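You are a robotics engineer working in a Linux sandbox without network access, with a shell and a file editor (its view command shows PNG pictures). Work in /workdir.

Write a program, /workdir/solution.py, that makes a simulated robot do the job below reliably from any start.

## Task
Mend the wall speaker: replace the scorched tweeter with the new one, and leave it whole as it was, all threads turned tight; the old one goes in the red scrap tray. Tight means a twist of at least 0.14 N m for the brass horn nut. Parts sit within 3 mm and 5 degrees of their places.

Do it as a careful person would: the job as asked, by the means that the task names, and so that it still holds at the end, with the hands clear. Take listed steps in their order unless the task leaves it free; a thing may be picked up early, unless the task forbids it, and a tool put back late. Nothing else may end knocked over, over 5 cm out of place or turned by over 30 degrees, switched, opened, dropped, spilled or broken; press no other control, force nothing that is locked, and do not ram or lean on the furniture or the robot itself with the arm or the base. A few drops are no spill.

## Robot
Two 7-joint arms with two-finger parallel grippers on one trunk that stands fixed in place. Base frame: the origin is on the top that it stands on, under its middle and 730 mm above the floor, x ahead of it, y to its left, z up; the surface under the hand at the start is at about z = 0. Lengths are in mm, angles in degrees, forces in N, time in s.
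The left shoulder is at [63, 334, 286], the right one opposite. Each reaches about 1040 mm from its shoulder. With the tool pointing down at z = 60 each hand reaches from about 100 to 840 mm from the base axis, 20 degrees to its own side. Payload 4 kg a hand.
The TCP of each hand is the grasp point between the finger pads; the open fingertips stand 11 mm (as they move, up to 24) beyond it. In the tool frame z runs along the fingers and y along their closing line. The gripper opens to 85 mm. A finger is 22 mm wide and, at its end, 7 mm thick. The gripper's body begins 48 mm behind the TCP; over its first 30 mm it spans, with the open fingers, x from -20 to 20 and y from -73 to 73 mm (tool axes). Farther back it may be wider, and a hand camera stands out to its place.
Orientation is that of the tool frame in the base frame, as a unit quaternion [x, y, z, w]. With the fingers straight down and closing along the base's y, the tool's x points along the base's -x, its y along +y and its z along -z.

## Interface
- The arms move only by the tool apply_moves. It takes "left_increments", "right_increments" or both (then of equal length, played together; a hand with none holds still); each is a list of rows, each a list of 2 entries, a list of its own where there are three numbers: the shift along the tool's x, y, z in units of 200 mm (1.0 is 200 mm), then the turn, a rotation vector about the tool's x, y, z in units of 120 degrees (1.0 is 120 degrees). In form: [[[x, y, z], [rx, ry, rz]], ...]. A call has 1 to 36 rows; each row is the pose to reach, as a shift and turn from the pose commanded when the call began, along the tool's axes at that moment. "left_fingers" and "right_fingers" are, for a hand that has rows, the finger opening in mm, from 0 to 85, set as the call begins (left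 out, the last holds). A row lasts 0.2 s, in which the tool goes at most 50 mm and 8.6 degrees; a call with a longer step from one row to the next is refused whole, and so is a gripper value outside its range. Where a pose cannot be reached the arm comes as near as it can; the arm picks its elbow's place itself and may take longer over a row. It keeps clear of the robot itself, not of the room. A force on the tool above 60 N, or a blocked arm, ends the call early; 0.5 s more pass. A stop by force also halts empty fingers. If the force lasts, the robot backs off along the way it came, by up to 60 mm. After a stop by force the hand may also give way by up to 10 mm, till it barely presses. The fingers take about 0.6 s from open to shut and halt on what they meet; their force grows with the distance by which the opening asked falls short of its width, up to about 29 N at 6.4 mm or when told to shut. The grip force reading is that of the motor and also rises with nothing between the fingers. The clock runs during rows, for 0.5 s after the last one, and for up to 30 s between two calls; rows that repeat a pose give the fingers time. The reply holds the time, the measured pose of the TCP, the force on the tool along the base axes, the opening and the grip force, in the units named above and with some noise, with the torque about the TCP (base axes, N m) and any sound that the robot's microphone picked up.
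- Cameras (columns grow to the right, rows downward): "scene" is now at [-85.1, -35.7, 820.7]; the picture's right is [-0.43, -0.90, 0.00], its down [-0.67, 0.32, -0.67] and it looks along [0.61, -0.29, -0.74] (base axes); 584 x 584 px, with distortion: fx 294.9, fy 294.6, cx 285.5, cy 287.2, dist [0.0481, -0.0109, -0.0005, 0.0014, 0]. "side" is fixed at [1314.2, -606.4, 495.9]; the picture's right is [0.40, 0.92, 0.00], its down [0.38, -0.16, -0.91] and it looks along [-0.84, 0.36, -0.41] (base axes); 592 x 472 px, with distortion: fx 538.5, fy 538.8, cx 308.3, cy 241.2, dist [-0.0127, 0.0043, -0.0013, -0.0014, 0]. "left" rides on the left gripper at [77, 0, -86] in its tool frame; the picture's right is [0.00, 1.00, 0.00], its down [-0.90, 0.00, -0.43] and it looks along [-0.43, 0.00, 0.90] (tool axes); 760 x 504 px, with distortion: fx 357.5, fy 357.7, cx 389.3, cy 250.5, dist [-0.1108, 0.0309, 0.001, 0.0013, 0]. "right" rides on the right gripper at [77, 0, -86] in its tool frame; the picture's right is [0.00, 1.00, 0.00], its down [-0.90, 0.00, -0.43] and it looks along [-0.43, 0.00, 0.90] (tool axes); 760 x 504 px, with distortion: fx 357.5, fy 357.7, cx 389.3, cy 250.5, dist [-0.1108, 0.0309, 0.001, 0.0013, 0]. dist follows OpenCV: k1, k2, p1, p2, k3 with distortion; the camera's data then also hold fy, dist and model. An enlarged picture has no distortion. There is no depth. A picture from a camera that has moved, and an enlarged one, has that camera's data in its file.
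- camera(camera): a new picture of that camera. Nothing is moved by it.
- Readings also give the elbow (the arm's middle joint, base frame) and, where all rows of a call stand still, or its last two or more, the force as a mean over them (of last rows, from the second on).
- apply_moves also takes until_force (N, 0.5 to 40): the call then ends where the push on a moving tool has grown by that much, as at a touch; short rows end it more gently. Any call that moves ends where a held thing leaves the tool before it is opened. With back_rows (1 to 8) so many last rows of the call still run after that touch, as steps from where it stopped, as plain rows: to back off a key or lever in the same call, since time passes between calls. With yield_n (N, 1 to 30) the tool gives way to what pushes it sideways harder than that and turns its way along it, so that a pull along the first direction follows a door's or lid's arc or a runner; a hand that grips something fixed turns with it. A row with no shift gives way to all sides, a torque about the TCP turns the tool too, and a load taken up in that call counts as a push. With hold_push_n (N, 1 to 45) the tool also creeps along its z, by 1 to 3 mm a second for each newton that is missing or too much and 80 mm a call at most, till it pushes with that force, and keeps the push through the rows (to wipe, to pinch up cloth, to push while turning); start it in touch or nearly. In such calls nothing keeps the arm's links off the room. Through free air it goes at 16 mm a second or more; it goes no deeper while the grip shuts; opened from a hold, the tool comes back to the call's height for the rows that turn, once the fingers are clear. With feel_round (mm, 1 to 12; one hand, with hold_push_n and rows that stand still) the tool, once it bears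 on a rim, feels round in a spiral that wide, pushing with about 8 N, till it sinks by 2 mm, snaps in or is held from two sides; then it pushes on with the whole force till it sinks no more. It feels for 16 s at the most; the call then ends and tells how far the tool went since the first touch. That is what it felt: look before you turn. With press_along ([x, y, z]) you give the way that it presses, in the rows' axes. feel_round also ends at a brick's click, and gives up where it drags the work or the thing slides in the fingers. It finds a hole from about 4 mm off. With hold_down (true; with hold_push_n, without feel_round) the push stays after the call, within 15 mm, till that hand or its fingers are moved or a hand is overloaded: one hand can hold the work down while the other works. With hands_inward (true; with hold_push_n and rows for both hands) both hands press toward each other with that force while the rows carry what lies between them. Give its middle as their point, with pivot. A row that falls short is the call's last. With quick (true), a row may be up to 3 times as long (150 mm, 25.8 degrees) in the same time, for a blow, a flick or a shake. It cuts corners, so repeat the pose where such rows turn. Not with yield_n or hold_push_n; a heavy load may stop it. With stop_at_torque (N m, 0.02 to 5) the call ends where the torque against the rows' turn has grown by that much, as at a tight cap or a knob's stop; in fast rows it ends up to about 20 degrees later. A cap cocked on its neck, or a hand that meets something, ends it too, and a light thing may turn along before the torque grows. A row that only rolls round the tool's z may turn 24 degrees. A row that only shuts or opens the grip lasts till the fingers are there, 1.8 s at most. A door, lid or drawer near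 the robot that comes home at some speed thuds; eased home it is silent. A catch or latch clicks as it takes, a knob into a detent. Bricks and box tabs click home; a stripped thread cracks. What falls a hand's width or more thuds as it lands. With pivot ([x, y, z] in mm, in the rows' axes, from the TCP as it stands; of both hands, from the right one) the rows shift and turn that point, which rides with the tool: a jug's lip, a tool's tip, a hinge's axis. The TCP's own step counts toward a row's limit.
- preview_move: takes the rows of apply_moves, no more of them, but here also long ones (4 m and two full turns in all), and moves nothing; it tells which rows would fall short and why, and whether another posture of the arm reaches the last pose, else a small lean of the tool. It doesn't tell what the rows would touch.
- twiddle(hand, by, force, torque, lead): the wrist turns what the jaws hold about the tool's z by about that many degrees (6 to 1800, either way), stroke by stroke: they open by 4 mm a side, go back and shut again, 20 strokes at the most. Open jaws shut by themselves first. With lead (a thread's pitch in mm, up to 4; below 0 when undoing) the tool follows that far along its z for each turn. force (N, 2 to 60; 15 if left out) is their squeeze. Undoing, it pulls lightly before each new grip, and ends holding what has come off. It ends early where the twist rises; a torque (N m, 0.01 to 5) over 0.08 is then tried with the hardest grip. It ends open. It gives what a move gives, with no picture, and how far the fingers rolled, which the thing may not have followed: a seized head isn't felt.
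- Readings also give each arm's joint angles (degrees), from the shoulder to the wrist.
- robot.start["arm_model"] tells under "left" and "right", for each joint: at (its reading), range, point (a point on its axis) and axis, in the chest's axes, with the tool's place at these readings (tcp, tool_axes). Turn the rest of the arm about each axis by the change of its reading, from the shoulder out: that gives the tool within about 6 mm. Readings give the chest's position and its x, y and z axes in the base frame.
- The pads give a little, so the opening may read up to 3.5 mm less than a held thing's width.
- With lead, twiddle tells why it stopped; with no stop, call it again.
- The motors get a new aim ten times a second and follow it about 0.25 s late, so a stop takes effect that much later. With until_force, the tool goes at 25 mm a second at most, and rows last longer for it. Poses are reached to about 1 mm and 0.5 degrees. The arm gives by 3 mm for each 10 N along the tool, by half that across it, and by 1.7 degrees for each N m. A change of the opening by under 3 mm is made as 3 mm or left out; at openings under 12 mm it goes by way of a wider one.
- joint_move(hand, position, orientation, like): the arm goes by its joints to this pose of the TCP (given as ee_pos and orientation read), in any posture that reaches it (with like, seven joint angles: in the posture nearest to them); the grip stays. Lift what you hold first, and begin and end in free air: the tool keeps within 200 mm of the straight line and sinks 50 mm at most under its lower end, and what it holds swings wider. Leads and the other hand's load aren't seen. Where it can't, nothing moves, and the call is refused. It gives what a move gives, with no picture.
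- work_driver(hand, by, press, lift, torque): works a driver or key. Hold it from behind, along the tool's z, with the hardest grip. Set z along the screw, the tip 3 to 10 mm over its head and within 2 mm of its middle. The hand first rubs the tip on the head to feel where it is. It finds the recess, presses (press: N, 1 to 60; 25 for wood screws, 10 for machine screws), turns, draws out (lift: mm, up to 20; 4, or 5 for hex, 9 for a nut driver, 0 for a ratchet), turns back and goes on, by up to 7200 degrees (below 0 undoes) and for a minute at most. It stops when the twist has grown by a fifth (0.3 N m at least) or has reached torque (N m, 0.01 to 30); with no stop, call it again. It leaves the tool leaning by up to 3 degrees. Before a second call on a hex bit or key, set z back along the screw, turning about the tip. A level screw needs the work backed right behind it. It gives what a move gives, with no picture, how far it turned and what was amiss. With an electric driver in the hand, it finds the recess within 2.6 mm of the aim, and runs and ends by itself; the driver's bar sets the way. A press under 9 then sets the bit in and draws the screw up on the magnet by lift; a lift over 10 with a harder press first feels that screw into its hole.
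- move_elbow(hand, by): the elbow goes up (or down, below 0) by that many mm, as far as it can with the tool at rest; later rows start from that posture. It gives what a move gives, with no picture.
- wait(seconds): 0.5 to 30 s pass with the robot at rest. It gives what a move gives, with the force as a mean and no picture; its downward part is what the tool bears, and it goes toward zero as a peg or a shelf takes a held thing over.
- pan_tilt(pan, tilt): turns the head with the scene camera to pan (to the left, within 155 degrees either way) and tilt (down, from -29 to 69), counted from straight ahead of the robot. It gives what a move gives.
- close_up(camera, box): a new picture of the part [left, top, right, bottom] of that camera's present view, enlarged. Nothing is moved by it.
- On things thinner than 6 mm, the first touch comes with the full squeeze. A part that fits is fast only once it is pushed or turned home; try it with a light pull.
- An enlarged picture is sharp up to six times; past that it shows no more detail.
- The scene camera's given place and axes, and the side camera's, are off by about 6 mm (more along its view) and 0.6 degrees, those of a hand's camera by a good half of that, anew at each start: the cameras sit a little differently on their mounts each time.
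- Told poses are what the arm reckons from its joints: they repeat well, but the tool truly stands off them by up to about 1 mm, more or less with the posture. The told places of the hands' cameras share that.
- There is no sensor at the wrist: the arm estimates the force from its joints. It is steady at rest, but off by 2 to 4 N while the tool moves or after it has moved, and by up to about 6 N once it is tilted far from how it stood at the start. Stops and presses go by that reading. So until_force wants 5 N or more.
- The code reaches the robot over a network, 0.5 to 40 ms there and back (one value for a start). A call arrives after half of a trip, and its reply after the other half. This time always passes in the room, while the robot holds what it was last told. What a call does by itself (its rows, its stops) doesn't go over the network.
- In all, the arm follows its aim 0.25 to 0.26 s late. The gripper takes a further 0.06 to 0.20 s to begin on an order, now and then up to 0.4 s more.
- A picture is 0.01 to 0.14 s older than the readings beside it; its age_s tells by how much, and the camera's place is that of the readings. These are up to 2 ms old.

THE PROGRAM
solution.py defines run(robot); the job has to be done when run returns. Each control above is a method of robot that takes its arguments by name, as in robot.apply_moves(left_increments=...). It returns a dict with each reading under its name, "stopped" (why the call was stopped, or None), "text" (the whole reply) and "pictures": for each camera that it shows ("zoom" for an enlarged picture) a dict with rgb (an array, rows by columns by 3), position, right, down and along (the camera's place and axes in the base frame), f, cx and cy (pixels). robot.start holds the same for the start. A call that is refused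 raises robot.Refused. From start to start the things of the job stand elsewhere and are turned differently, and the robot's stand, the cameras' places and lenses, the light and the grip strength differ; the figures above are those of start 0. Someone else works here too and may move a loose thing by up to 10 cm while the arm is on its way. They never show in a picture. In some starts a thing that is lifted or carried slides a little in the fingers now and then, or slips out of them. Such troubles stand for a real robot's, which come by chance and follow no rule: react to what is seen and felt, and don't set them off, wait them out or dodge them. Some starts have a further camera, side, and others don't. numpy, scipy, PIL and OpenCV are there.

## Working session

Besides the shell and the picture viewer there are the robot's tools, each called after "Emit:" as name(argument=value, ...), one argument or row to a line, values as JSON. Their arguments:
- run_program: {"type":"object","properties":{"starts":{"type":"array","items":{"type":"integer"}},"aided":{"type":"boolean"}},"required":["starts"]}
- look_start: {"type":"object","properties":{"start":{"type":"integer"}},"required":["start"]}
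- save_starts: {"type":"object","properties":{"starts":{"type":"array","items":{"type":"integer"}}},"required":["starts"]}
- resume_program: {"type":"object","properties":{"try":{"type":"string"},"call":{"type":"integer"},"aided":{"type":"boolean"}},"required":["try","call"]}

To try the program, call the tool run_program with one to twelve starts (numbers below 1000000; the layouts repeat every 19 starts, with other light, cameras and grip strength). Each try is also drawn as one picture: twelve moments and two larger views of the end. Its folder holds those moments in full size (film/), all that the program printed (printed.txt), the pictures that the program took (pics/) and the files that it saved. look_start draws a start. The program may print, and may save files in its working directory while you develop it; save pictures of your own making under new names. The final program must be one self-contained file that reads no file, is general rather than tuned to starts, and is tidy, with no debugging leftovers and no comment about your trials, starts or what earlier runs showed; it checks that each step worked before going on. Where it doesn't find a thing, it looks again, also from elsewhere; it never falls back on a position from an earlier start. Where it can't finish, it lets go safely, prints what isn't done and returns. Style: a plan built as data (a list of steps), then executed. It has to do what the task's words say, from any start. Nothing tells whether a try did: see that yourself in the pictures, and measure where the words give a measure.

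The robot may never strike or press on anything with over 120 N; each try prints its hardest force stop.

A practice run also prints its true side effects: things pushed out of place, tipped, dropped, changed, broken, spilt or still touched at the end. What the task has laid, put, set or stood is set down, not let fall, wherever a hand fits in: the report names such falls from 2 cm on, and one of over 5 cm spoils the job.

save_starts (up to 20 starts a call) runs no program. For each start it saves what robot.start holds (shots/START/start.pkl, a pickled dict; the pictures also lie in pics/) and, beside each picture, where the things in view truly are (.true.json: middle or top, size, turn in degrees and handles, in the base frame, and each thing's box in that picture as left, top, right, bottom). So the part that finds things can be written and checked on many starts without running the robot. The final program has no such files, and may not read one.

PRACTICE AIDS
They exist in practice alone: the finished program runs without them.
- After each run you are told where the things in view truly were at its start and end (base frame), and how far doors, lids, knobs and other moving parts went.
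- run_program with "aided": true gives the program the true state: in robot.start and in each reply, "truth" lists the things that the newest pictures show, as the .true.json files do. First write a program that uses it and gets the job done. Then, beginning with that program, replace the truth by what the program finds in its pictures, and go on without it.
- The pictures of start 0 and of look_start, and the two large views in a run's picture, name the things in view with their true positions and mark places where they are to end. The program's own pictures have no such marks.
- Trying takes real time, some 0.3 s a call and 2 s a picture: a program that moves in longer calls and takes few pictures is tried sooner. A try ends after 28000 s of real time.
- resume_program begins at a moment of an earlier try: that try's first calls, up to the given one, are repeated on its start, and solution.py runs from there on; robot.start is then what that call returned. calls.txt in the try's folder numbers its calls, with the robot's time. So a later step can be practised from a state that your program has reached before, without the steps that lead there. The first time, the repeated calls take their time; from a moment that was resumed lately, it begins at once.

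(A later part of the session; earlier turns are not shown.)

```bash
cd /workdir && cat src/c_arm.py && cat dev/debug.py
```

```text
# ------------------------------------------------------------------------------------------ arm

class Arm:
    """One arm: its moves, its readings and its camera."""

    def __init__(self, robot, hand):
        self.robot, self.hand, self.reply = robot, hand, robot.start
        model = robot.start["arm_model"][hand]
        joints = np.array([*model["point"], model["tcp"]])
        self.shoulder = np.array(robot.start["chest position"]) + (*joints[0, :2], joints[1, 2])
        self.links = norm(np.diff(joints[1::2], axis=0), axis=1)
        self.bias = np.zeros(3)
        self.aim = self.pose
        self.load = 0
        self.mount, self.balance = NOMINAL_MOUNT, np.ones(3)
        self.whole_view = None

    def read(self, what):
        return self.reply[f"{self.hand}_{what}"]

    @property
    def pose(self):
        axes = Rotation.from_quat(self.read("orientation")).as_matrix()
        return frame(np.array(self.read("ee_pos")) + self.bias, axes)

    def bearing(self, point):
        return heading(point - self.shoulder)

    def wrist(self, tool):
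        return carried(tool, (0, 0, -self.links[2])) - self.shoulder

    def reaches(self, tool):
        wrist = self.wrist(tool)
        return (380 < norm(wrist) < self.links[:2].sum() - 22
                and abs(wrapped(heading(tool[:3, 0]) - heading(wrist))) < 135)

    def posture(self, tool):
        """Joint angles for this pose with the elbow straight up."""
        upper, lower, _ = self.links
        wrist = self.wrist(tool)
        span = min(norm(wrist), upper + lower - 1)
        outward = unit(wrist * (1, 1, 0))
        lift = math.acos((upper ** 2 + span ** 2 - lower ** 2) / (2 * upper * span))
        shoulder = 90 - math.degrees(math.asin(wrist[2] / norm(wrist)) + lift)
        elbow = math.degrees(math.acos((span ** 2 - upper ** 2 - lower ** 2) / (2 * upper * lower)))
        tilt = math.degrees(math.asin(tool[:3, 2] @ outward))
        return [heading(wrist), shoulder, 0, elbow, 0, 180 - shoulder - elbow - tilt,
                wrapped(heading(tool[:3, 0]) - heading(wrist))]

    def call(self, control, goal=None, **arguments):
        """Run a control of the robot, keep track of the commanded pose, and notice a lost load."""
        self.reply = getattr(self.robot, control)(**arguments)
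        self.aim = self.pose if goal is None or self.reply["stopped"] else goal
        if self.read("opening") < self.load - 6 and self.load:
            raise Trouble("the part has slipped from the fingers")
        return self.reply["stopped"]

    def move(self, goal, stride=30, rest=0, opening=None, **options):
        """Go straight to a pose, `stride` in a row. Returns why it stopped short, if it did."""
        start, step = self.aim, inv(self.aim) @ goal
        count = max(1, math.ceil(norm(step[:3, 3]) / stride), math.ceil(norm(turn_of(step)) / 7))
        path = [between(start, goal, min(k / count, 1)) for k in range(1, count + rest + 1)]
        if opening is not None:
            options[f"{self.hand}_fingers"] = float(min(opening, 85))
        for first in range(0, len(path), 36):
            leg = path[first:first + 36]
            steps = [inv(self.aim) @ row for row in leg]
            options[f"{self.hand}_increments"] = [
                [(row[:3, 3] / 200).tolist(), (turn_of(row) / 120).tolist()] for row in steps]
            if self.call("apply_moves", leg[-1], **options):
                return self.reply["stopped"]
        return None

    def go(self, goal, **options):
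        """A move through free air, which has to arrive."""
        stopped = self.move(goal, **options)
        if stopped or norm(self.pose[:3, 3] - goal[:3, 3]) > 6:
            self.aim = self.pose
            raise Trouble(f"the hand did not arrive: {stopped or 'out of reach'}")

    def swing(self, goal):
        """Go to a pose by the joints, into the posture with the elbow up."""
        self.call("joint_move", goal, hand=self.hand, position=(goal[:3, 3] - self.bias).tolist(),
                  orientation=Rotation.from_matrix(goal[:3, :3]).as_quat().tolist(),
                  like=self.posture(goal))

    def centre(self, goal):
        """Go to a pose, and take out what is left of the sideways error."""
        self.go(goal, stride=10, rest=2)
        for _ in range(3):
            error = (goal - self.pose)[:2, 3]
            if norm(error) < 0.4:
                break
            self.go(shift(*error) @ self.aim, rest=2)
        self.aim[:2, 3] = goal[:2, 3]

    def feel_to(self, goal, force=5):
        """Go slowly until the hand touches. Tells whether it did; a stop counts as a touch only
        if the hand gets no farther when it tries again."""
        reached = None
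        while self.move(goal, stride=2.5, until_force=force):
            left = norm(goal[:3, 3] - self.pose[:3, 3])
            if reached is not None and left > reached - 1.2:
                return True
            reached = left
        return False

    def fingers(self, opening):
        self.load = 0
        self.move(self.aim, opening=opening, rest=1)

    def twiddle(self, by, lead, **options):
        return self.call("twiddle", hand=self.hand, by=by, lead=lead, force=20, **options)

    def look(self, at=None):
        """A picture of the hand camera, enlarged about some points if they are small in it."""
        picture = None
        if at is not None:
            pixels = self.whole_view.pixels(carried(self.whole_view.tool @ inv(self.pose), at))
            size = np.array(self.whole_view.rgb.shape[1::-1])
            share = max(0.3, ((np.ptp(pixels, axis=0) + 70) / size).max())
            if share < 0.7:
                corner = np.clip(pixels.min(0) + np.ptp(pixels, axis=0) / 2 - share * size / 2,
                                 0, size - share * size)
                box = [int(side) for side in (*corner, *(corner + share * size))]
                picture = self.robot.close_up(camera=self.hand, box=box)["pictures"]["zoom"]
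        whole = picture is None
        if whole:
            picture = self.robot.camera(camera=self.hand)["pictures"][self.hand]
        shot = Shot(picture, self.mount, self.balance, self.read("opening"))
        if whole:
            self.whole_view = shot
        self.bias += 0.3 * (shot.tool - self.pose)[:3, 3]
        return shot




# ======== development wrapper
import time, pickle, traceback
np.set_printoptions(suppress=True,precision=2,linewidth=200)
_log=open('log.txt','w'); _st={'pic':0,'call':0,'job':None,'fits':[]}
def _w(*a): print(*a,file=_log,flush=True)
def _S(T):
    j=_st['job']; B=j.speaker.pose if j and j.speaker.pose is not None else np.eye(4)
    B=B.copy(); B[2,3]=0; P=inv(B)@T
    return '[%.1f %.1f %.1f y%.1f t%.1f %.1f]'%(*P[:3,3],heading(P[:3,0]),*np.degrees(np.arcsin(P[2,:2].clip(-1,1))))
_call=Arm.call
def _callw(self,control,goal=None,**k):
    try: return _call(self,control,goal,**k)
    finally:
        _st['call']+=1; r=self.reply
        ex={a:b for a,b in k.items() if 'incr' not in a and a not in('hand','position','orientation','like')}
        extra=' '.join(l for l in r['text'].split('\n') if l.startswith(('sound','heard','fingers rolled')) or 'thud' in l or 'click' in l)
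        _w(f"  c{_st['call']} t{r['time']:.0f}",control[:5],self.hand[0],_S(self.pose),'o%.1f'%self.read('opening'),'F',self.read('contact_force'),'q3 %d q7 %d'%tuple(self.read('joint angles')[2::4]),ex or '',('STOP '+r['stopped'][:90]) if r['stopped'] else '',extra)
Arm.call=_callw
_look=Arm.look
def _lookw(self,at=None):
    s=_look(self,at); _st['pic']+=1; _st['call']+=1; s.n=_st['pic']; _w(f"  c{_st['call']} PIC {s.n} zoom {s.zoom:.1f}"); return s
Arm.look=_lookw
_fit=fit
def _name(shape):
    return next((n for n,p in PARTS.items() if p.shape is shape),'speaker' if shape is SPEAKER else 'tray' if shape is TRAY else '?')
def fit(shots,body,others,freedom,*a,**k):
    f=_fit(shots,body,others,freedom,*a,**k); d=inv(body.pose)@f.pose
    _w('      fit',_name(body.shape),'p%d'%getattr(shots[0],'n',0),_S(f.pose),'d',d[:3,3],turn_of(d),'sup %.2f'%f.support,f.seen,'free',''.join('1' if x else '0' for x in freedom))
    _st['fits'].append(dict(pic=getattr(shots[0],'n',0),name=_name(body.shape),guess=body.pose,pose=f.pose,freedom=freedom,mount=shots[0].mount,balance=_st['job'].arm.balance,opening=_st['job'].arm.read('opening'),others=[(_name(o.shape),o.pose) for o in others],support=f.support))
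    return f
def _wrap(n):
    f=getattr(Job,n)
    def g(self,*a,**k):
        _st['job']=self; _w('>',n,*[x for x in a if isinstance(x,str)])
        try: r=f(self,*a,**k)
        except Exception as e: _w('! ',n,repr(e)); raise
        if n in('check_grip','note_grip'): _w('     grip',self.grip[:3,3],'lean %.1f'%self.lean(),'seen',self.grip_as_seen[:3,3])
        if n=='best_grasp': _w('     ',r)
        if n=='free_spot': _w('     ',_S(r))
        if n=='survey': _w('     mount',(self.arm.mount-NOMINAL_MOUNT)[:3,3],'balance',self.arm.balance,'speaker',self.speaker.pose[:3,3],'bias',self.arm.bias)
        return r
    g.__name__=n; setattr(Job,n,g); return f,g
_m=dict(_wrap(n) for n in ('clear_the_way','survey','bring_near','lay_aside','scrap','fit_part','screw_on','withdraw','recover','approach','close_on','check_grip','note_grip','best_grasp','free_spot','put','insert','release','check_seated','search'))
PLAN[:]=[(_m.get(s[0],s[0]),*s[1:]) for s in PLAN]
_run=run
def run(robot):
    try: _run(robot)
    except BaseException: print(traceback.format_exc()[-1500:])
    pickle.dump(_st['fits'],open('fits.pkl','wb'))
```

```bash
cd /workdir && cat src/d_job.py
```

```text
# ------------------------------------------------------------------------------------------ job

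THREAD_PITCH = 1.0
THREAD_LENGTH = 6.5
TWISTS = (0.22, 0.18)
# Where to aim beside the measured place when a part does not go in at once.
OFFSETS = [(0, 0), (0, 0)] + [(r * math.cos(a), r * math.sin(a))
                              for r, a0 in ((1.2, 0), (2.2, np.pi / 4))
                              for a in a0 + np.pi / 2 * np.array([1, 3, 0, 2])]


class Job:
    """What is known of the bench, and the steps of the repair."""

    def __init__(self, robot):
        head = robot.start["pictures"]["scene"]
        eye, gaze = np.array(head["position"], float), np.array(head["along"], float)
        self.gaze = eye + gaze * (MAT_LEVEL - eye[2]) / gaze[2]
        hands = ("right", "left") if self.gaze[1] < 0 else ("left", "right")
        self.arm, self.idle_arm = (Arm(robot, hand) for hand in hands)
        self.speaker, self.tray, self.mat = Body(SPEAKER), Body(TRAY), None
        self.parts = {name: Body(part.shape) for name, part in PARTS.items()}
        self.fitted = set(PARTS) - {"new tweeter"}
        self.held = self.grip = self.grip_as_seen = None

    # What is where

    @property
    def yaw(self):
        """The tool's heading at the speaker: across it, the way that suits the wrist."""
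        bearing = self.arm.bearing(self.speaker.pose[:3, 3])
        return bearing + wrapped(heading(self.speaker.pose[:3, 1]) - bearing, 180)

    def seat(self, name):
        return pose(carried(self.speaker.pose, PARTS[name].seat), (0, 0, self.yaw + 90))

    def move_speaker(self, place):
        self.speaker.pose = place
        for name in self.fitted:
            self.parts[name].pose = self.seat(name)

    def bodies(self, *without):
        """All that has a known place, but for these bodies."""
        if self.held:
            self.parts[self.held].pose = self.arm.pose @ self.grip
        return [body for body in (self.speaker, self.tray, *self.parts.values())
                if body.pose is not None and body not in without]

    def room(self, points, *without):
        """How far the points stay from everything but these bodies."""
        things = self.bodies(*without) + [self.mat] * bool(self.mat)
        return min((thing.distance(points).min() for thing in things), default=np.inf)

    # Moving about

    def travel(self, goal, opening=None):
        """Go up, across and down to a pose, no higher than hand and load need to stay clear."""
        arm, load = self.arm, self.parts.get(self.held)
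        points = hand_shape(max(arm.read("opening"), opening or 0)).points
        if load:
            points = np.vstack([points, carried(self.grip, load.shape.points)])
        askew = norm(turn_of(inv(arm.aim) @ goal)) > 70 or abs(arm.read("joint angles")[2]) > 35
        by_joints = askew and not load
        for level in range(210 if by_joints else 0 if load else 120, 420, 10):
            ends = [shift(z=max(0, level - end[2, 3])) @ end for end in (arm.aim, goal)]
            count = 3 + int(norm((ends[1] - ends[0])[:3, 3]) / 12)
            if all(self.room(carried(between(*ends, share), points), load) > 10
                   for share in np.linspace(0, 1, count)):
                break
        stride = 20 if load else 35
        if ends[0][2, 3] > arm.aim[2, 3]:
            arm.move(ends[0], stride)
        if by_joints:
            arm.swing(ends[1])
        elif ends[1][2, 3] > goal[2, 3]:
            arm.move(ends[1], stride)
        arm.go(goal, stride=stride, rest=2, opening=opening)

    def look_down_on(self, point, back):
        """A picture of a place from this far, with the tool as upright as the reach allows."""
        bearing = self.arm.bearing(point)
        yaw = bearing if self.speaker.pose is None else self.yaw
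        views = [aimed(point, yaw, 0, back)] + [aimed(point, bearing, t, back) for t in range(5, 61, 5)]
        view = next(filter(self.arm.reaches, views), None)
        if view is not None:
            self.travel(view, 85)
        return self.arm.look()

    def overviews(self):
        """Pictures of the bench from one place after another."""
        for x, y, back in ((-40, 0, 330), (-270, 0, 300), (200, 0, 330), (-130, 0, 250), (100, 0, 250)):
            yield self.look_down_on(carried(self.speaker.pose, (x, y, 0)), back)

    # Seeing things

    def see_speaker(self, shot):
        """Measure the speaker anew; tells how far it was from where it was thought to be."""
        before = self.speaker.pose
        others = self.bodies(self.speaker)
        found = fit([shot], self.speaker, others, ON_MAT)
        if not sure(found, SPEAKER) or found.support < 0.75:
            found = self.find_speaker(shot)
            if not found:
                raise Trouble("the speaker is not in sight")
            found = fit([shot], Body(SPEAKER, shift(z=MAT_LEVEL - found.pose[2, 3]) @ found.pose),
                        [], ON_MAT)
        self.move_speaker(found.pose)
        return norm((found.pose - before)[:3, 3])

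    def find_speaker(self, shot):
        best = None
        for guess in candidates(shot, SPEAKER, MAT_LEVEL, []):
            stack = [Body(PARTS[name].shape, guess @ shift(*PARTS[name].seat)) for name in self.fitted]
            found = fit([shot], Body(SPEAKER, guess), stack, (30, 30, 15, 0, 0, 15))
            if sure(found, SPEAKER) and found.support > (best.support if best else 0.8):
                best = found
        return best

    def see_standing(self, body, shots, level=MAT_LEVEL):
        """Look for a body standing at this level, first where it last was, then anywhere in the
        pictures. Tells how far it has moved; if it is not seen, its place is forgotten."""
        before, body.pose = body.pose, None
        others = self.bodies()
        for shot in shots:
            for guesses in (lambda: [] if before is None else [shift(z=level - before[2, 3]) @ before],
                            lambda: candidates(shot, body.shape, level, others)):
                fits = [fit([shot], Body(body.shape, guess), others, ON_MAT) for guess in guesses()]
                fits = [found for found in fits if sure(found, body.shape)]
                if fits:
                    body.pose = max(fits, key=lambda found: found.seen * found.support).pose
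                    return np.inf if before is None else norm((body.pose - before)[:3, 3])
        return np.inf

    def search(self, body, name):
        self.see_standing(body, self.overviews())
        if body.pose is None:
            raise Trouble(f"the {name} is not to be seen")

    def fit_in_fingers(self, shot, grip):
        body = self.parts[self.held]
        others = self.bodies(body)
        pivot = shift(z=body.shape.face)
        best = None
        for tilt in (0, 15, -15, 35, -35):
            guess = Body(body.shape, shot.tool @ grip @ pivot @ spin(x=tilt) @ inv(pivot))
            found = fit([shot], guess, others, IN_FINGERS, (20, 12, 8, 5, 3, 2, 2))
            if best is None or found.support > best.support:
                best = found
            if best.support > 0.7:
                break
        if not sure(best, body.shape):
            raise Trouble(f"the {self.held} is not seen clearly in the fingers")
        return inv(shot.tool) @ best.pose

    def check_grip(self):
        """See whether the held part has slid in the fingers, and allow for it."""
        shape = self.parts[self.held].shape
        shot = self.arm.look(carried(self.arm.pose @ self.grip, shape.points))
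        seen = self.fit_in_fingers(shot, self.grip_as_seen)
        then, now = (shot.pixels(carried(shot.tool @ grip, shape.points))
                     for grip in (self.grip_as_seen, seen))
        if np.median(norm(now - then, axis=1)) > 1.2 * shot.zoom:
            self.grip, self.grip_as_seen = self.grip @ inv(self.grip_as_seen) @ seen, seen

    # Taking and putting

    def best_grasp(self, name):
        """The yaw, tilt and opening with which the hand best gets at a part."""
        body = self.parts[name]
        shape = body.shape
        if name in self.fitted:
            return self.yaw, 0, shape.width + 15
        if shape.period:
            yaws = [heading(body.pose[:3, 1]) + turn for turn in (0, 180)]
        else:
            yaws = [self.yaw + turn for turn in range(0, 360, 15)]
        options = sorted((0.2 * tilt + 0.03 * abs(wrapped(yaw - self.yaw)) + 0.2 * (24 - spare),
                          yaw, tilt, shape.width + spare)
                         for tilt in range(0, 61, 5) for yaw in yaws for spare in (24, 12))
        best, most = None, -np.inf
        for cost, yaw, tilt, opening in options:
            if 14 - cost < most:
                break
            poses = [self.grasp(body, yaw, tilt, back) for back in (0, 25, 50, 110)]
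            if all(map(self.arm.reaches, poses)):
                hand = hand_shape(opening).points
                room = self.room(np.vstack([carried(tool, hand) for tool in poses]), body)
                if min(room, 14) - cost > most and room > 0:
                    best, most = (yaw, tilt, opening), min(room, 14) - cost
        if best is None:
            raise Trouble(f"the hand cannot get at the {name}")
        return best

    @staticmethod
    def grasp(body, yaw, tilt, back=0):
        waist = body.shape.face - 6
        if body.shape.period:
            yaw += wrapped(heading(body.pose[:3, 1]) - yaw, 180)
        return aimed(carried(body.pose, (0, 0, waist)), yaw, tilt,
                     body.shape.grip - waist - tilt / 7 + back)

    def approach(self, name):
        """Bring the open fingers round a part, looking on the way. False if it has moved."""
        arm, body = self.arm, self.parts[name]

        def moved():
            if name in self.fitted:
                return self.see_speaker(arm.look())
            return self.see_standing(body, [arm.look()])

        if body.pose is None:
            self.search(body, name)
        yaw, tilt, opening = self.best_grasp(name)
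        self.travel(self.grasp(body, yaw, tilt, 100), opening)
        if moved() > 12:
            return False
        arm.go(self.grasp(body, yaw, tilt, 32), rest=2)
        if moved() > 3:
            return False
        arm.centre(self.grasp(body, yaw, tilt, 30))
        if arm.feel_to(self.grasp(body, yaw, tilt), 6) or moved() > 2:
            arm.go(arm.aim @ shift(z=-40), stride=10)
            return False
        return True

    def close_on(self, name):
        """Shut the fingers on a part that still rests, and note how it sits in them."""
        arm, body = self.arm, self.parts[name]
        arm.fingers(0)
        if abs(arm.read("opening") - body.shape.width + 1) > 4:
            raise Trouble(f"the fingers have missed the {name}")
        arm.load = arm.read("opening")
        if not body.shape.period:
            body.pose = pose(body.pose[:3, 3], (0, 0, heading(arm.pose[:3, 0]) + 90))
        self.held, self.grip = name, inv(arm.pose) @ body.pose
        self.fitted.discard(name)
        self.note_grip()

    def note_grip(self):
        """Measure the grip while the height of the held part is known."""
        body = self.parts[self.held]
        others = self.bodies(body)
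        shot = self.arm.look(body.points)
        found = fit([shot], body, others, (3, 3, 0, 0, 0, 1), (8, 5, 3, 2, 2))
        if sure(found, body.shape):
            self.grip = inv(shot.tool) @ found.pose
        self.grip_as_seen = self.grip
        self.grip_as_seen = self.fit_in_fingers(shot, self.grip)

    def take(self, name):
        if self.held == name:
            return
        if not any(self.approach(name) for _ in range(5)):
            raise Trouble(f"the hand does not get round the {name}")
        from_seat = name in self.fitted
        if from_seat and PARTS[name].shape is NUT:
            self.unscrew(name)
        self.close_on(name)
        lift = shift(z=PARTS[name].entry + 8 if from_seat else 12) @ self.arm.aim
        if self.arm.feel_to(lift, 8):
            raise Trouble(f"the {name} does not come away")

    def unscrew(self, name):
        arm, body = self.arm, self.parts[name]
        for _ in range(6):
            if "come off" in (arm.twiddle(-720, -THREAD_PITCH) or ""):
                body.pose = shift(*arm.pose[:3, 3]) @ shift(z=-NUT.grip)
                return
        raise Trouble(f"the {name} does not come off")

    def free_spot(self, name):
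        """Where to stand the held part: near the seat, well inside the mat, with room for the
        hand now and later, and out of the hand's way to the other things."""
        body = self.parts[name]
        shape = body.shape
        hand = hand_shape(shape.width + 24).points
        needed = [self.grasp(other, self.yaw, 0) for key, other in self.parts.items()
                  if other is not body and other.pose is not None and key != "old tweeter"]
        needed.append(aimed(self.tray.pose[:3, 3], self.yaw, 0, 40))
        hands = [Body(hand_shape(76), tool) for tool in needed]
        seat = self.speaker.pose[:3, 3]
        places = level_grid(seat, 400, 16, MAT_LEVEL).reshape(-1, 3)
        places = places[self.mat.read(self.mat.to_border, places) > 40]
        best, most = None, -np.inf
        for place in places[np.argsort(norm(places - seat, axis=1))]:
            spot = Body(shape, pose(place, (0, 0, self.yaw + 90)))
            room = min(self.mat.margin(spot.points), self.room(spot.points, body) - 5)
            later = self.grasp(spot, self.yaw, 0)
            if room <= most or not self.arm.reaches(shift(z=100) @ later):
                continue
            room = min(room, self.room(carried(later, hand), body),
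                       *(other.distance(spot.points).min() + 10 for other in hands))
            for turn in (0, -30, -60, -90)[:1 if shape.period else 4]:
                now = spot.pose @ spin(z=turn) @ inv(self.grip)
                fits = min(room, self.room(carried(now, hand), body))
                if fits > most and self.arm.reaches(now):
                    best, most = spot.pose @ spin(z=turn), fits
            if most > 25:
                break
        if most < 2:
            raise Trouble(f"there is no room for the {name}")
        return best

    def release(self):
        """Open the fingers and draw the hand back."""
        arm, body = self.arm, self.parts[self.held]
        body.pose = arm.pose @ self.grip
        self.held = None
        arm.fingers(body.shape.width + 14)
        arm.go(arm.aim @ shift(z=-30), stride=8)
        arm.go(arm.aim @ shift(z=-45), rest=2)

    def put(self, spot):
        """Stand the held part at a pose, and look whether it does."""
        arm, name = self.arm, self.held
        body = self.parts[name]
        self.travel(shift(z=15) @ spot @ inv(self.grip))
        self.check_grip()
        arm.go(shift(z=8) @ spot @ inv(self.grip), stride=10)
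        touched = arm.feel_to(shift(z=-12) @ spot @ inv(self.grip))
        if not touched or (arm.pose @ self.grip)[2, 3] > spot[2, 3] + 5:
            raise Trouble(f"the {name} did not come to stand")
        self.release()
        body.pose = spot
        self.see_standing(body, [arm.look()], spot[2, 3])
        if body.pose is None:
            raise Trouble(f"the {name} is not where it was put")

    def insert(self, name, depth_left):
        """Lower the held part into its seat, till it is at most this far above it."""
        arm, entry = self.arm, PARTS[name].entry

        def tool(height, offset):
            return self.seat(name) @ shift(*offset, height) @ inv(self.grip)

        self.travel(tool(entry + 14, (0, 0)))
        for offset in OFFSETS:
            self.see_speaker(arm.look())
            self.check_grip()
            if self.lean() > 12:
                raise Trouble(f"the {name} has turned in the fingers")
            arm.centre(tool(entry + 5, offset))
            arm.feel_to(tool(-4, offset))
            gap = (arm.pose @ self.grip - self.seat(name))[2, 3]
            if gap < depth_left + 3:
                return
            arm.go(shift(z=entry + 8 - gap) @ arm.aim, stride=5, rest=2)
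        raise Trouble(f"the {name} does not go in")

    def lean(self):
        """How far the held part is from upright when the tool is."""
        return angle_between(self.grip[:3, 2], np.array([0, 0, -1.0]))

    def check_seated(self, name):
        body = self.parts[name]
        self.fitted.add(name)
        shot = self.arm.look()
        self.see_speaker(shot)
        found = fit([shot], body, self.bodies(body), (3, 0.3, 10, 10, 10, 5))
        error = inv(body.pose) @ found.pose
        if not sure(found, body.shape) or norm(error[:3, 3]) > 3 or norm(turn_of(error)) > 5:
            raise Trouble(f"the {name} does not sit right")

    # The steps

    def clear_the_way(self):
        """Raise the working hand, gently at first, and put the idle one off to its own side."""
        arm, idle = self.arm, self.idle_arm
        arm.move(shift(z=45) @ arm.aim, stride=4, yield_n=3)
        arm.move(shift(z=max(0, 410 - arm.pose[2, 3])) @ arm.pose)
        aside = idle.shoulder * (1, 0.7, 1) + (370, 0, 80)
        idle.move(frame(aside, idle.aim[:3, :3]), until_force=15)

    def survey(self):
        """Find the speaker, learn from it how the camera sits, and chart what stands about."""
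        arm = self.arm
        for x, y in ((0, 0), (0, 200), (0, -200), (-200, 0), (200, 0)):
            first = self.look_down_on(self.gaze + (x, y, 0), 380)
            found = self.find_speaker(first)
            if found:
                break
        else:
            raise Trouble("the speaker is not to be seen")
        self.move_speaker(shift(z=MAT_LEVEL - found.pose[2, 3]) @ found.pose)
        corners = carried(found.pose, [(x, y, 60) for x in (-183, -55, 47) for y in (-72, 72)])
        columns, rows = first.pixels(corners).round().astype(int).T
        white = np.median(first.rgb[rows.clip(0, len(first.rgb) - 1), columns.clip(0, 759)], axis=0)
        arm.balance = arm.balance * white.mean() / white

        shots = []
        for x, back, turn in ((-20, 280, 0), (20, 200, 65), (-50, 200, -90), (0, 200, -180), (-20, 200, 0)):
            sense = math.copysign(1, wrapped(self.yaw - arm.bearing(found.pose[:3, 3])))
            self.travel(aimed(carried(self.speaker.pose, (x, 0, 0)), self.yaw + sense * turn, 0, back))
            shots.append(arm.look())
        found = fit(shots, self.speaker, self.bodies(self.speaker), ON_MAT, (20, 14, 8, 5, 3, 2, 2),
                    mount_freedom=(10, 10, 10, 2, 2, 2))
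        if found.support < 0.85:
            raise Trouble("the views of the speaker do not agree")
        arm.mount = first.mount = found.mount
        self.move_speaker(found.pose)

        for body, name in ((self.tray, "scrap tray"), (self.parts["new tweeter"], "new tweeter")):
            self.see_standing(body, [*shots, first])
            if body.pose is None:
                self.search(body, name)
        self.mat = Mat([*shots, first], found.pose[:3, 3], self.bodies())

    def bring_near(self, name):
        """Stand a part where the upright hand can take it, unless it is there already."""
        if self.held or self.parts[name].pose is None or self.best_grasp(name)[1]:
            self.lay_aside(name)

    def lay_aside(self, name):
        self.take(name)
        self.put(self.free_spot(name))

    def scrap(self, name):
        self.take(name)

        def spot():
            return pose(carried(self.tray.pose, (0, 0, TRAY_FLOOR)), (0, 0, self.yaw + 90))

        for _ in range(4):
            last = self.tray.pose
            self.travel(shift(z=60) @ spot() @ inv(self.grip))
            if self.see_standing(self.tray, [self.arm.look()]) < 4:
                return self.put(spot())
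            if self.tray.pose is None:
                raise Trouble("the scrap tray is not where it was")
        raise Trouble("the scrap tray does not stand still")

    def take_upright(self, name):
        self.take(name)
        if self.lean() > 8:
            self.lay_aside(name)
            self.take(name)

    def fit_part(self, name):
        self.take_upright(name)
        self.insert(name, 0)
        self.release()
        self.check_seated(name)

    def screw_on(self, name):
        arm = self.arm
        self.take_upright(name)
        self.insert(name, THREAD_LENGTH)
        self.held, arm.load = None, 0
        self.fitted.add(name)
        for twist in (TWISTS[0],) * 4 + (TWISTS[1],):
            if "torque asked for" in (arm.twiddle(720, THREAD_PITCH, torque=twist) or ""):
                break
        else:
            raise Trouble(f"the {name} does not get tight")
        arm.go(arm.aim @ shift(z=-30), stride=8)
        self.travel(self.grasp(Body(NUT, self.seat(name)), self.yaw, 0, 45))
        self.check_seated(name)

    def withdraw(self):
        self.travel(aimed(self.speaker.pose[:3, 3], self.yaw, 0, 280), 85)

    def recover(self):
        """Get into a state from which a step can begin again: fingers empty, hand up."""
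        raise SystemExit


PLAN = [
    (Job.clear_the_way,),
    (Job.survey,),
    (Job.bring_near, "new tweeter"),
    (Job.lay_aside, "guard"),
    (Job.lay_aside, "first nut"),
    (Job.lay_aside, "second nut"),
    (Job.lay_aside, "horn plate"),
    (Job.lay_aside, "spacer ring"),
    (Job.scrap, "old tweeter"),
    (Job.fit_part, "new tweeter"),
    (Job.fit_part, "spacer ring"),
    (Job.fit_part, "horn plate"),
    (Job.screw_on, "first nut"),
    (Job.screw_on, "second nut"),
    (Job.fit_part, "guard"),
    (Job.withdraw,),
]
ATTEMPTS = 4


def describe(step):
    return " ".join([step[0].__name__.replace("_", " "), *step[1:]])


def run(robot):
    job = Job(robot)
    for index, step in enumerate(PLAN):
        try:
            step[0](job, *step[1:])
        except (Trouble, robot.Refused) as trouble:
            print(f"{describe(step)}: {trouble}")
            print("Not done:", "; ".join(map(describe, PLAN[index:])))
            return
    print("The speaker is mended.")
```

```bash
cd /workdir && ls runs && ls runs/016_start0 runs/016_start0/pics | head -80 && cut -c1-190 runs/016_start0/log.txt | grep -v '      fit' | head -150
```

```text
002_start0
003_start0
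004_start0
005_start0
006_start0
007_start0
008_start0
009_start0
010_start0
011_start0
012_start0
013_start0
013_start11
013_start14
013_start2
013_start29
013_start8
014_start0
015_start0
016_start0
runs/016_start0:
calls.txt
film
film.png
fits.pkl
log.txt
pics
printed.txt
solution.py

runs/016_start0/pics:
000_left.json
000_left.png
000_right.json
000_right.png
000_scene.json
000_scene.png
000_side.json
000_side.png
008_right.json
008_right.png
011_right.json
011_right.png
013_right.json
013_right.png
017_right.json
017_right.png
021_right.json
021_right.png
025_right.json
025_right.png
028_right.json
028_right.png
030_right.json
030_right.png
034_right.json
034_right.png
036_zoom.json
036_zoom.png
043_zoom.json
043_zoom.png
051_right.json
051_right.png
053_right.json
053_right.png
056_right.json
056_right.png
063_right.json
063_right.png
065_right.json
065_right.png
071_right.json
071_right.png
079_right.json
079_right.png
082_right.json
082_right.png
084_right.json
084_right.png
087_right.json
087_right.png
096_zoom.json
096_zoom.png
101_zoom.json
101_zoom.png
108_right.json
108_right.png
110_right.json
110_right.png
112_right.json
112_right.png
117_right.json
117_right.png
126_zoom.json
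126_zoom.png
130_zoom.json
130_zoom.png
137_right.json
137_right.png
140_right.json
> clear_the_way
  c1 t3 apply r [406.0 -477.2 425.3 y-179.9 t-0.7 0.2] o85.2 F [-0.6, 1.1, -1.6] q3 37 q7 -150 {'yield_n': 3}  
  c2 t4 apply r [406.0 -477.4 425.3 y179.5 t-1.4 0.3] o85.2 F [-0.2, 0.6, -1.7] q3 37 q7 -150   
  c3 t15 apply l [429.8 230.8 366.5 y180.0 t-0.1 0.0] o85.2 F [-0.8, -1.8, 1.2] q3 -6 q7 164 {'until_force': 15}  
> survey
  c4 t24 joint r [579.9 -353.0 390.2 y-2.6 t0.1 0.3] o85.2 F [-0.4, 0.3, 0.1] q3 0 q7 0   
  c5 t25 apply r [579.9 -353.0 390.2 y-2.6 t0.1 0.3] o85.2 F [-0.3, 0.3, 0.0] q3 0 q7 0 {'right_fingers': 85.0}  
  c6 PIC 1 zoom 1.0
  c7 t30 apply r [-19.9 0.2 289.8 y-89.9 t-0.0 -0.3] o85.2 F [-0.3, -0.1, -1.3] q3 -9 q7 51   
  c8 PIC 2 zoom 1.0
  c9 t33 apply r [20.6 0.8 210.6 y-25.0 t0.0 -0.2] o85.2 F [0.3, 0.1, -0.2] q3 -24 q7 105   
  c10 PIC 3 zoom 1.0
  c11 t41 joint r [-49.6 0.0 209.6 y-179.9 t0.2 -0.2] o85.2 F [0.6, 0.0, -0.1] q3 1 q7 -33   
  c12 t42 apply r [-49.6 0.0 209.8 y-179.9 t0.2 -0.2] o85.2 F [0.7, 0.0, -0.1] q3 1 q7 -33   
  c13 PIC 4 zoom 1.0
  c14 t48 joint r [0.0 -0.3 209.7 y90.1 t0.0 -0.1] o85.2 F [0.2, 0.6, -0.9] q3 0 q7 -126   
  c15 t49 apply r [0.0 -0.3 209.6 y90.1 t0.0 -0.1] o85.2 F [0.2, 0.7, -1.0] q3 0 q7 -126   
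  c16 PIC 5 zoom 1.0
  c17 t58 joint r [-19.9 0.1 210.1 y-90.3 t-0.1 0.2] o85.2 F [-0.2, -1.2, -0.9] q3 -1 q7 53   
  c18 t60 apply r [-19.9 0.1 210.1 y-90.3 t-0.1 0.2] o85.2 F [-0.1, -1.0, -0.9] q3 -1 q7 53   
  c19 PIC 6 zoom 1.0
     mount [-0.2  -4.62 -0.77] balance [0.99 0.99 1.02] speaker [ 614.39 -405.35   10.  ] bias [-0.42 -0.15 -0.16]
> bring_near new tweeter
> best_grasp new tweeter
      (390.0109537835416, 10, 76)
> lay_aside new tweeter
> approach new tweeter
> best_grasp new tweeter
      (390.0109537835416, 10, 76)
  c20 t64 apply r [-113.2 -126.1 144.9 y-105.0 t10.0 0.1] o76.3 F [-0.1, 1.1, -1.8] q3 0 q7 38 {'right_fingers': 76.0}  
  c21 PIC 7 zoom 1.0
  c22 t66 apply r [-115.6 -136.9 78.0 y-105.0 t10.0 0.1] o76.1 F [0.1, -0.1, -0.2] q3 0 q7 39   
  c23 PIC 8 zoom 1.0
  c24 t67 apply r [-115.6 -136.7 75.9 y-105.0 t10.0 0.1] o76.1 F [0.0, -0.3, -0.1] q3 0 q7 39   
  c25 t70 apply r [-117.2 -142.1 45.7 y-105.0 t10.0 0.1] o76.1 F [0.4, 1.2, -1.0] q3 0 q7 39 {'until_force': 6}  
  c26 PIC 9 zoom 1.0
> close_on new tweeter
  c27 t72 apply r [-117.2 -142.1 46.3 y-105.0 t10.0 -0.1] o51.6 F [0.5, 1.2, -0.9] q3 0 q7 39 {'right_fingers': 0.0}  
> note_grip
  c28 PIC 10 zoom 1.6
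     grip [-3.51 -0.13 36.4 ] lean 10.1 seen [-3.36 -0.06 36.17]
  c29 t74 apply r [-117.2 -141.7 57.9 y-105.0 t10.0 0.1] o51.6 F [0.2, 0.1, -3.3] q3 0 q7 38 {'until_force': 8}  
> free_spot new tweeter
      [158.4 -67.9 10.0 y-30.0 t0.0 0.0]
> put
  c30 t78 apply r [-117.3 -141.9 180.0 y-105.0 t10.1 0.1] o51.6 F [-0.5, -1.2, -2.2] q3 0 q7 36   
  c31 t82 apply r [159.2 -64.6 180.0 y-120.0 t10.3 0.1] o51.6 F [0.1, -0.6, -2.1] q3 4 q7 9   
  c32 t84 apply r [160.1 -65.2 61.4 y-120.0 t10.2 -0.0] o51.6 F [-0.5, 0.5, -2.4] q3 2 q7 11   
> check_grip
  c33 PIC 11 zoom 1.6
     grip [-3.51 -0.13 36.4 ] lean 10.1 seen [-3.36 -0.06 36.17]
  c34 t85 apply r [159.6 -65.0 54.9 y-120.0 t10.2 -0.0] o51.6 F [-0.7, -0.3, -2.8] q3 2 q7 11   
  c35 t86 apply r [159.7 -64.7 46.6 y-120.0 t10.2 -0.0] o51.6 F [-0.7, -0.1, -0.6] q3 2 q7 11 {'until_force': 5} STOP stopped in row 6 (right hand): the force on the tool changed by as much 
  c36 t87 apply r [159.7 -64.5 46.6 y-120.0 t10.2 -0.0] o51.6 F [-1.0, -0.4, -0.6] q3 2 q7 11 {'until_force': 5} STOP stopped in row 3 (right hand): the force on the tool changed by as much 
> release
  c37 t89 apply r [159.7 -64.5 46.5 y-120.0 t10.2 -0.0] o66.7 F [-0.5, -0.3, -1.0] q3 2 q7 11 {'right_fingers': 66.0}  
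  c38 t90 apply r [162.1 -60.3 76.0 y-119.9 t10.2 -0.0] o66.7 F [0.6, 0.2, -0.6] q3 2 q7 11   
  c39 t91 apply r [166.4 -53.4 120.3 y-120.0 t10.2 -0.0] o66.7 F [0.4, 1.0, -1.3] q3 3 q7 10   
  c40 PIC 12 zoom 1.0
> lay_aside guard
> approach guard
> best_grasp guard
      (45.01095378354161, 0, 69)
  c41 t94 apply r [-0.6 -0.4 235.7 y-90.1 t-0.1 -0.0] o69.6 F [-0.2, 0.0, -0.4] q3 -3 q7 51 {'right_fingers': 69.0}  
  c42 PIC 13 zoom 1.0
  c43 t95 apply r [0.1 -0.8 167.8 y-90.1 t-0.1 -0.0] o69.6 F [-0.1, 0.7, -0.4] q3 -3 q7 51   
  c44 PIC 14 zoom 1.0
  c45 t96 apply r [-0.3 -0.7 165.3 y-90.1 t-0.1 -0.0] o69.6 F [0.0, 1.0, -0.4] q3 -3 q7 51   
  c46 t98 apply r [-0.7 0.3 165.4 y-90.1 t0.0 -0.1] o69.6 F [-0.1, 1.4, -0.3] q3 -3 q7 51   
  c47 t99 apply r [0.8 -0.2 165.7 y-90.1 t-0.1 -0.0] o69.6 F [-0.4, 0.9, -0.7] q3 -3 q7 51   
  c48 t100 apply r [-0.7 0.2 165.6 y-90.1 t-0.1 -0.0] o69.6 F [-0.4, 1.0, -0.9] q3 -3 q7 51   
  c49 t103 apply r [0.0 0.3 135.6 y-90.1 t-0.1 -0.0] o69.6 F [-0.3, 0.6, 0.0] q3 -3 q7 51 {'until_force': 6}  
  c50 PIC 15 zoom 1.0
> close_on guard
  c51 t104 apply r [-0.2 0.3 136.1 y-90.1 t-0.1 0.1] o54.0 F [-0.2, 0.6, -0.3] q3 -3 q7 51 {'right_fingers': 0.0}  
> note_grip
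  c52 PIC 16 zoom 1.0
     grip [ 0.24 -0.14 75.09] lean 0.0 seen [ 0.2  -0.13 74.69]
  c53 t106 apply r [-0.1 -0.4 153.2 y-90.1 t-0.1 0.1] o54.0 F [-0.4, 0.9, -1.2] q3 -3 q7 50 {'until_force': 8}  heard: pop
> free_spot guard
      [158.4 -90.6 10.0 y0.0 t0.0 0.0]
> put
  c54 t111 apply r [0.2 0.1 210.2 y-90.1 t-0.1 0.1] o54.0 F [-0.3, -1.2, -0.7] q3 -3 q7 51   
  c55 t113 apply r [157.8 -90.5 210.2 y-90.1 t-0.1 0.1] o54.0 F [-0.3, -1.0, -1.2] q3 -5 q7 31   
  c56 t115 apply r [158.0 -90.0 99.5 y-90.1 t-0.1 -0.0] o54.0 F [-0.5, 1.0, -1.0] q3 -3 q7 31   
> check_grip
  c57 PIC 17 zoom 1.0
     grip [ 0.24 -0.14 75.09] lean 0.0 seen [ 0.2  -0.13 74.69]
  c58 t116 apply r [158.0 -89.9 92.8 y-90.1 t-0.1 -0.0] o54.0 F [0.1, 0.4, -0.6] q3 -3 q7 31   
  c59 t118 apply r [158.2 -89.8 84.8 y-90.1 t-0.1 -0.0] o54.0 F [-0.3, 0.1, 1.2] q3 -3 q7 31 {'until_force': 5} STOP stopped in row 6 (right hand): the force on the tool changed by as much a
  c60 t119 apply r [158.1 -89.9 84.8 y-90.1 t-0.1 -0.0] o54.0 F [-0.5, 0.0, 1.6] q3 -3 q7 31 {'until_force': 5} STOP stopped in row 3 (right hand): the force on the tool changed by as much a
> release
  c61 t120 apply r [158.2 -90.0 84.8 y-90.1 t-0.1 -0.0] o68.9 F [-0.1, 0.0, 0.1] q3 -3 q7 31 {'right_fingers': 68.0}  
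  c62 t121 apply r [158.0 -90.0 115.2 y-90.1 t-0.0 0.1] o68.9 F [0.2, 1.2, -0.9] q3 -3 q7 31   
  c63 t123 apply r [158.3 -89.8 160.0 y-90.1 t0.0 0.0] o68.9 F [0.5, 0.3, -1.6] q3 -4 q7 31   
  c64 PIC 18 zoom 1.0
> lay_aside first nut
> approach first nut
> best_grasp first nut
      (45.0248316160109, 0, 36.5)
  c65 t125 apply r [0.4 -48.0 233.6 y-90.1 t-0.1 -0.0] o36.7 F [0.6, 0.4, -1.0] q3 -3 q7 47 {'right_fingers': 36.5}  
  c66 PIC 19 zoom 1.0
  c67 t127 apply r [0.1 -47.9 165.3 y-90.1 t-0.1 -0.0] o36.7 F [0.3, -0.2, -0.4] q3 -3 q7 47   
  c68 PIC 20 zoom 1.0
  c69 t128 apply r [0.1 -47.9 163.7 y-90.2 t-0.1 -0.0] o36.7 F [0.3, 0.3, -0.1] q3 -3 q7 47   
  c70 t131 apply r [-0.0 -48.0 133.5 y-90.2 t-0.1 -0.0] o36.7 F [-0.3, 1.1, -0.9] q3 -3 q7 47 {'until_force': 6}  
  c71 PIC 21 zoom 1.0
  c72 t201 twidd r [-0.1 -47.7 136.7 y-90.5 t-0.1 -0.1] o32.4 F [0.3, 0.0, -0.6] q3 -7 q7 45 {'by': -720, 'lead': -1.0, 'force': 20}  fingers rolled: -720.0
  c73 t272 twidd r [-0.1 -47.9 139.0 y-90.4 t-0.5 0.0] o32.4 F [0.2, -0.4, 0.3] q3 -8 q7 44 {'by': -720, 'lead': -1.0, 'force': 20}  fingers rolled: -720.0
  c74 t343 twidd r [0.1 -48.5 141.4 y-90.4 t-0.6 0.2] o32.4 F [-0.1, -0.6, -0.8] q3 -8 q7 43 {'by': -720, 'lead': -1.0, 'force': 20}  fingers rolled: -720.0
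  c75 t351 twidd r [0.2 -48.1 146.4 y39.5 t0.1 -0.6] o21.6 F [0.8, 0.2, -1.2] q3 -38 q7 158 {'by': -720, 'lead': -1.0, 'force': 20} STOP it has come off its thread and is still held fingers 
> close_on first nut
  c76 t352 apply r [0.3 -48.1 146.2 y39.5 t0.1 -0.6] o21.6 F [0.7, 0.4, -1.2] q3 -38 q7 158 {'right_fingers': 0.0}  
> note_grip
  c77 PIC 22 zoom 2.3
     grip [ 0.59  0.02 35.79] lean 0.6 seen [-0.49 -0.11 36.71]
  c78 t355 apply r [-0.2 -48.9 167.7 y39.5 t0.1 -0.6] o21.6 F [0.4, -0.1, -1.1] q3 -39 q7 159 {'until_force': 8}  
> free_spot first nut
      [-0.2 -135.8 10.0 y-0.0 t0.0 0.0]
> put
  c79 t360 apply r [-0.0 -135.7 109.8 y-89.6 t0.1 -0.5] o21.6 F [-0.1, 0.1, -0.9] q3 -9 q7 39   
  c80 t362 apply r [-0.2 -135.3 61.3 y-89.9 t0.1 -0.6] o21.6 F [0.2, -0.1, -1.5] q3 -9 q7 39   
> check_grip
  c81 PIC 23 zoom 2.3
     grip [ 0.59  0.02 35.79] lean 0.6 seen [-0.49 -0.11 36.71]
  c82 t363 apply r [-0.7 -135.8 53.8 y-89.9 t0.1 -0.6] o21.6 F [-0.1, -0.1, -1.1] q3 -9 q7 39   
  c83 t364 apply r [-0.7 -135.4 47.3 y-89.9 t0.1 -0.6] o21.6 F [0.1, 0.0, -0.7] q3 -9 q7 39 {'until_force': 5} STOP stopped in row 5 (right hand): the force on the tool changed by as much as
  c84 t365 apply r [-0.8 -135.4 47.3 y-89.9 t0.1 -0.6] o21.6 F [0.3, 0.0, -0.6] q3 -9 q7 39 {'until_force': 5} STOP stopped in row 3 (right hand): the force on the tool changed by as much as
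> release
  c85 t367 apply r [-0.8 -135.4 47.3 y-89.9 t0.1 -0.6] o35.5 F [0.6, -0.2, -1.1] q3 -9 q7 39 {'right_fingers': 35.5}  
  c86 t368 apply r [-1.1 -135.7 77.4 y-89.9 t0.1 -0.6] o35.5 F [0.5, 0.2, -1.0] q3 -9 q7 39   
  c87 t369 apply r [-0.9 -135.4 122.3 y-89.9 t0.1 -0.6] o35.5 F [0.4, 0.4, -1.2] q3 -9 q7 40   
  c88 PIC 24 zoom 1.0
> lay_aside second nut
> approach second nut
> best_grasp second nut
      (45.06801039845402, 0, 36.5)
  c89 t372 apply r [0.4 48.0 233.9 y-89.8 t-0.1 -0.1] o35.5 F [-0.7, 0.3, 0.3] q3 -11 q7 52 {'right_fingers': 36.5}  
  c90 PIC 25 zoom 1.0
  c91 t373 apply r [-0.1 47.6 165.8 y-89.8 t-0.1 -0.1] o35.5 F [-0.3, 0.4, -0.5] q3 -10 q7 51   
  c92 PIC 26 zoom 1.0
  c93 t374 apply r [-0.2 48.4 164.3 y-89.8 t-0.1 -0.1] o35.5 F [-0.3, 0.6, -0.5] q3 -10 q7 51   
  c94 t376 apply r [0.1 47.4 164.5 y-89.8 t-0.1 -0.1] o35.5 F [-0.2, 0.6, -0.4] q3 -10 q7 51   
  c95 t377 apply r [-0.2 48.3 164.5 y-89.8 t-0.1 -0.1] o35.5 F [-0.3, 0.5, -0.1] q3 -10 q7 51   
  c96 t380 apply r [0.2 48.2 133.8 y-89.8 t-0.1 -0.1] o35.5 F [0.7, 1.0, 0.1] q3 -10 q7 51 {'until_force': 6}  
  c97 PIC 27 zoom 1.0
  c98 t450 twidd r [-0.4 48.1 136.5 y-90.0 t-0.4 -0.5] o32.4 F [-0.6, 1.2, -0.3] q3 -10 q7 50 {'by': -720, 'lead': -1.0, 'force': 20}  fingers rolled: -720.0
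  c99 t520 twidd r [-0.5 47.6 138.8 y-90.5 t-0.5 -0.8] o32.4 F [1.5, -1.5, -0.8] q3 -10 q7 50 {'by': -720, 'lead': -1.0, 'force': 20}  fingers rolled: -720.0
  c100 t590 twidd r [-0.5 48.2 141.0 y-90.0 t-0.8 -1.3] o32.4 F [-0.2, -0.1, -0.6] q3 -10 q7 51 {'by': -720, 'lead': -1.0, 'force': 20}  fingers rolled: -720.0
  c101 t600 twidd r [-1.7 47.7 145.9 y50.1 t1.6 0.6] o21.6 F [0.4, 1.3, -1.1] q3 -49 q7 170 {'by': -720, 'lead': -1.0, 'force': 20} STOP it has come off its thread and is still held fingers 
```

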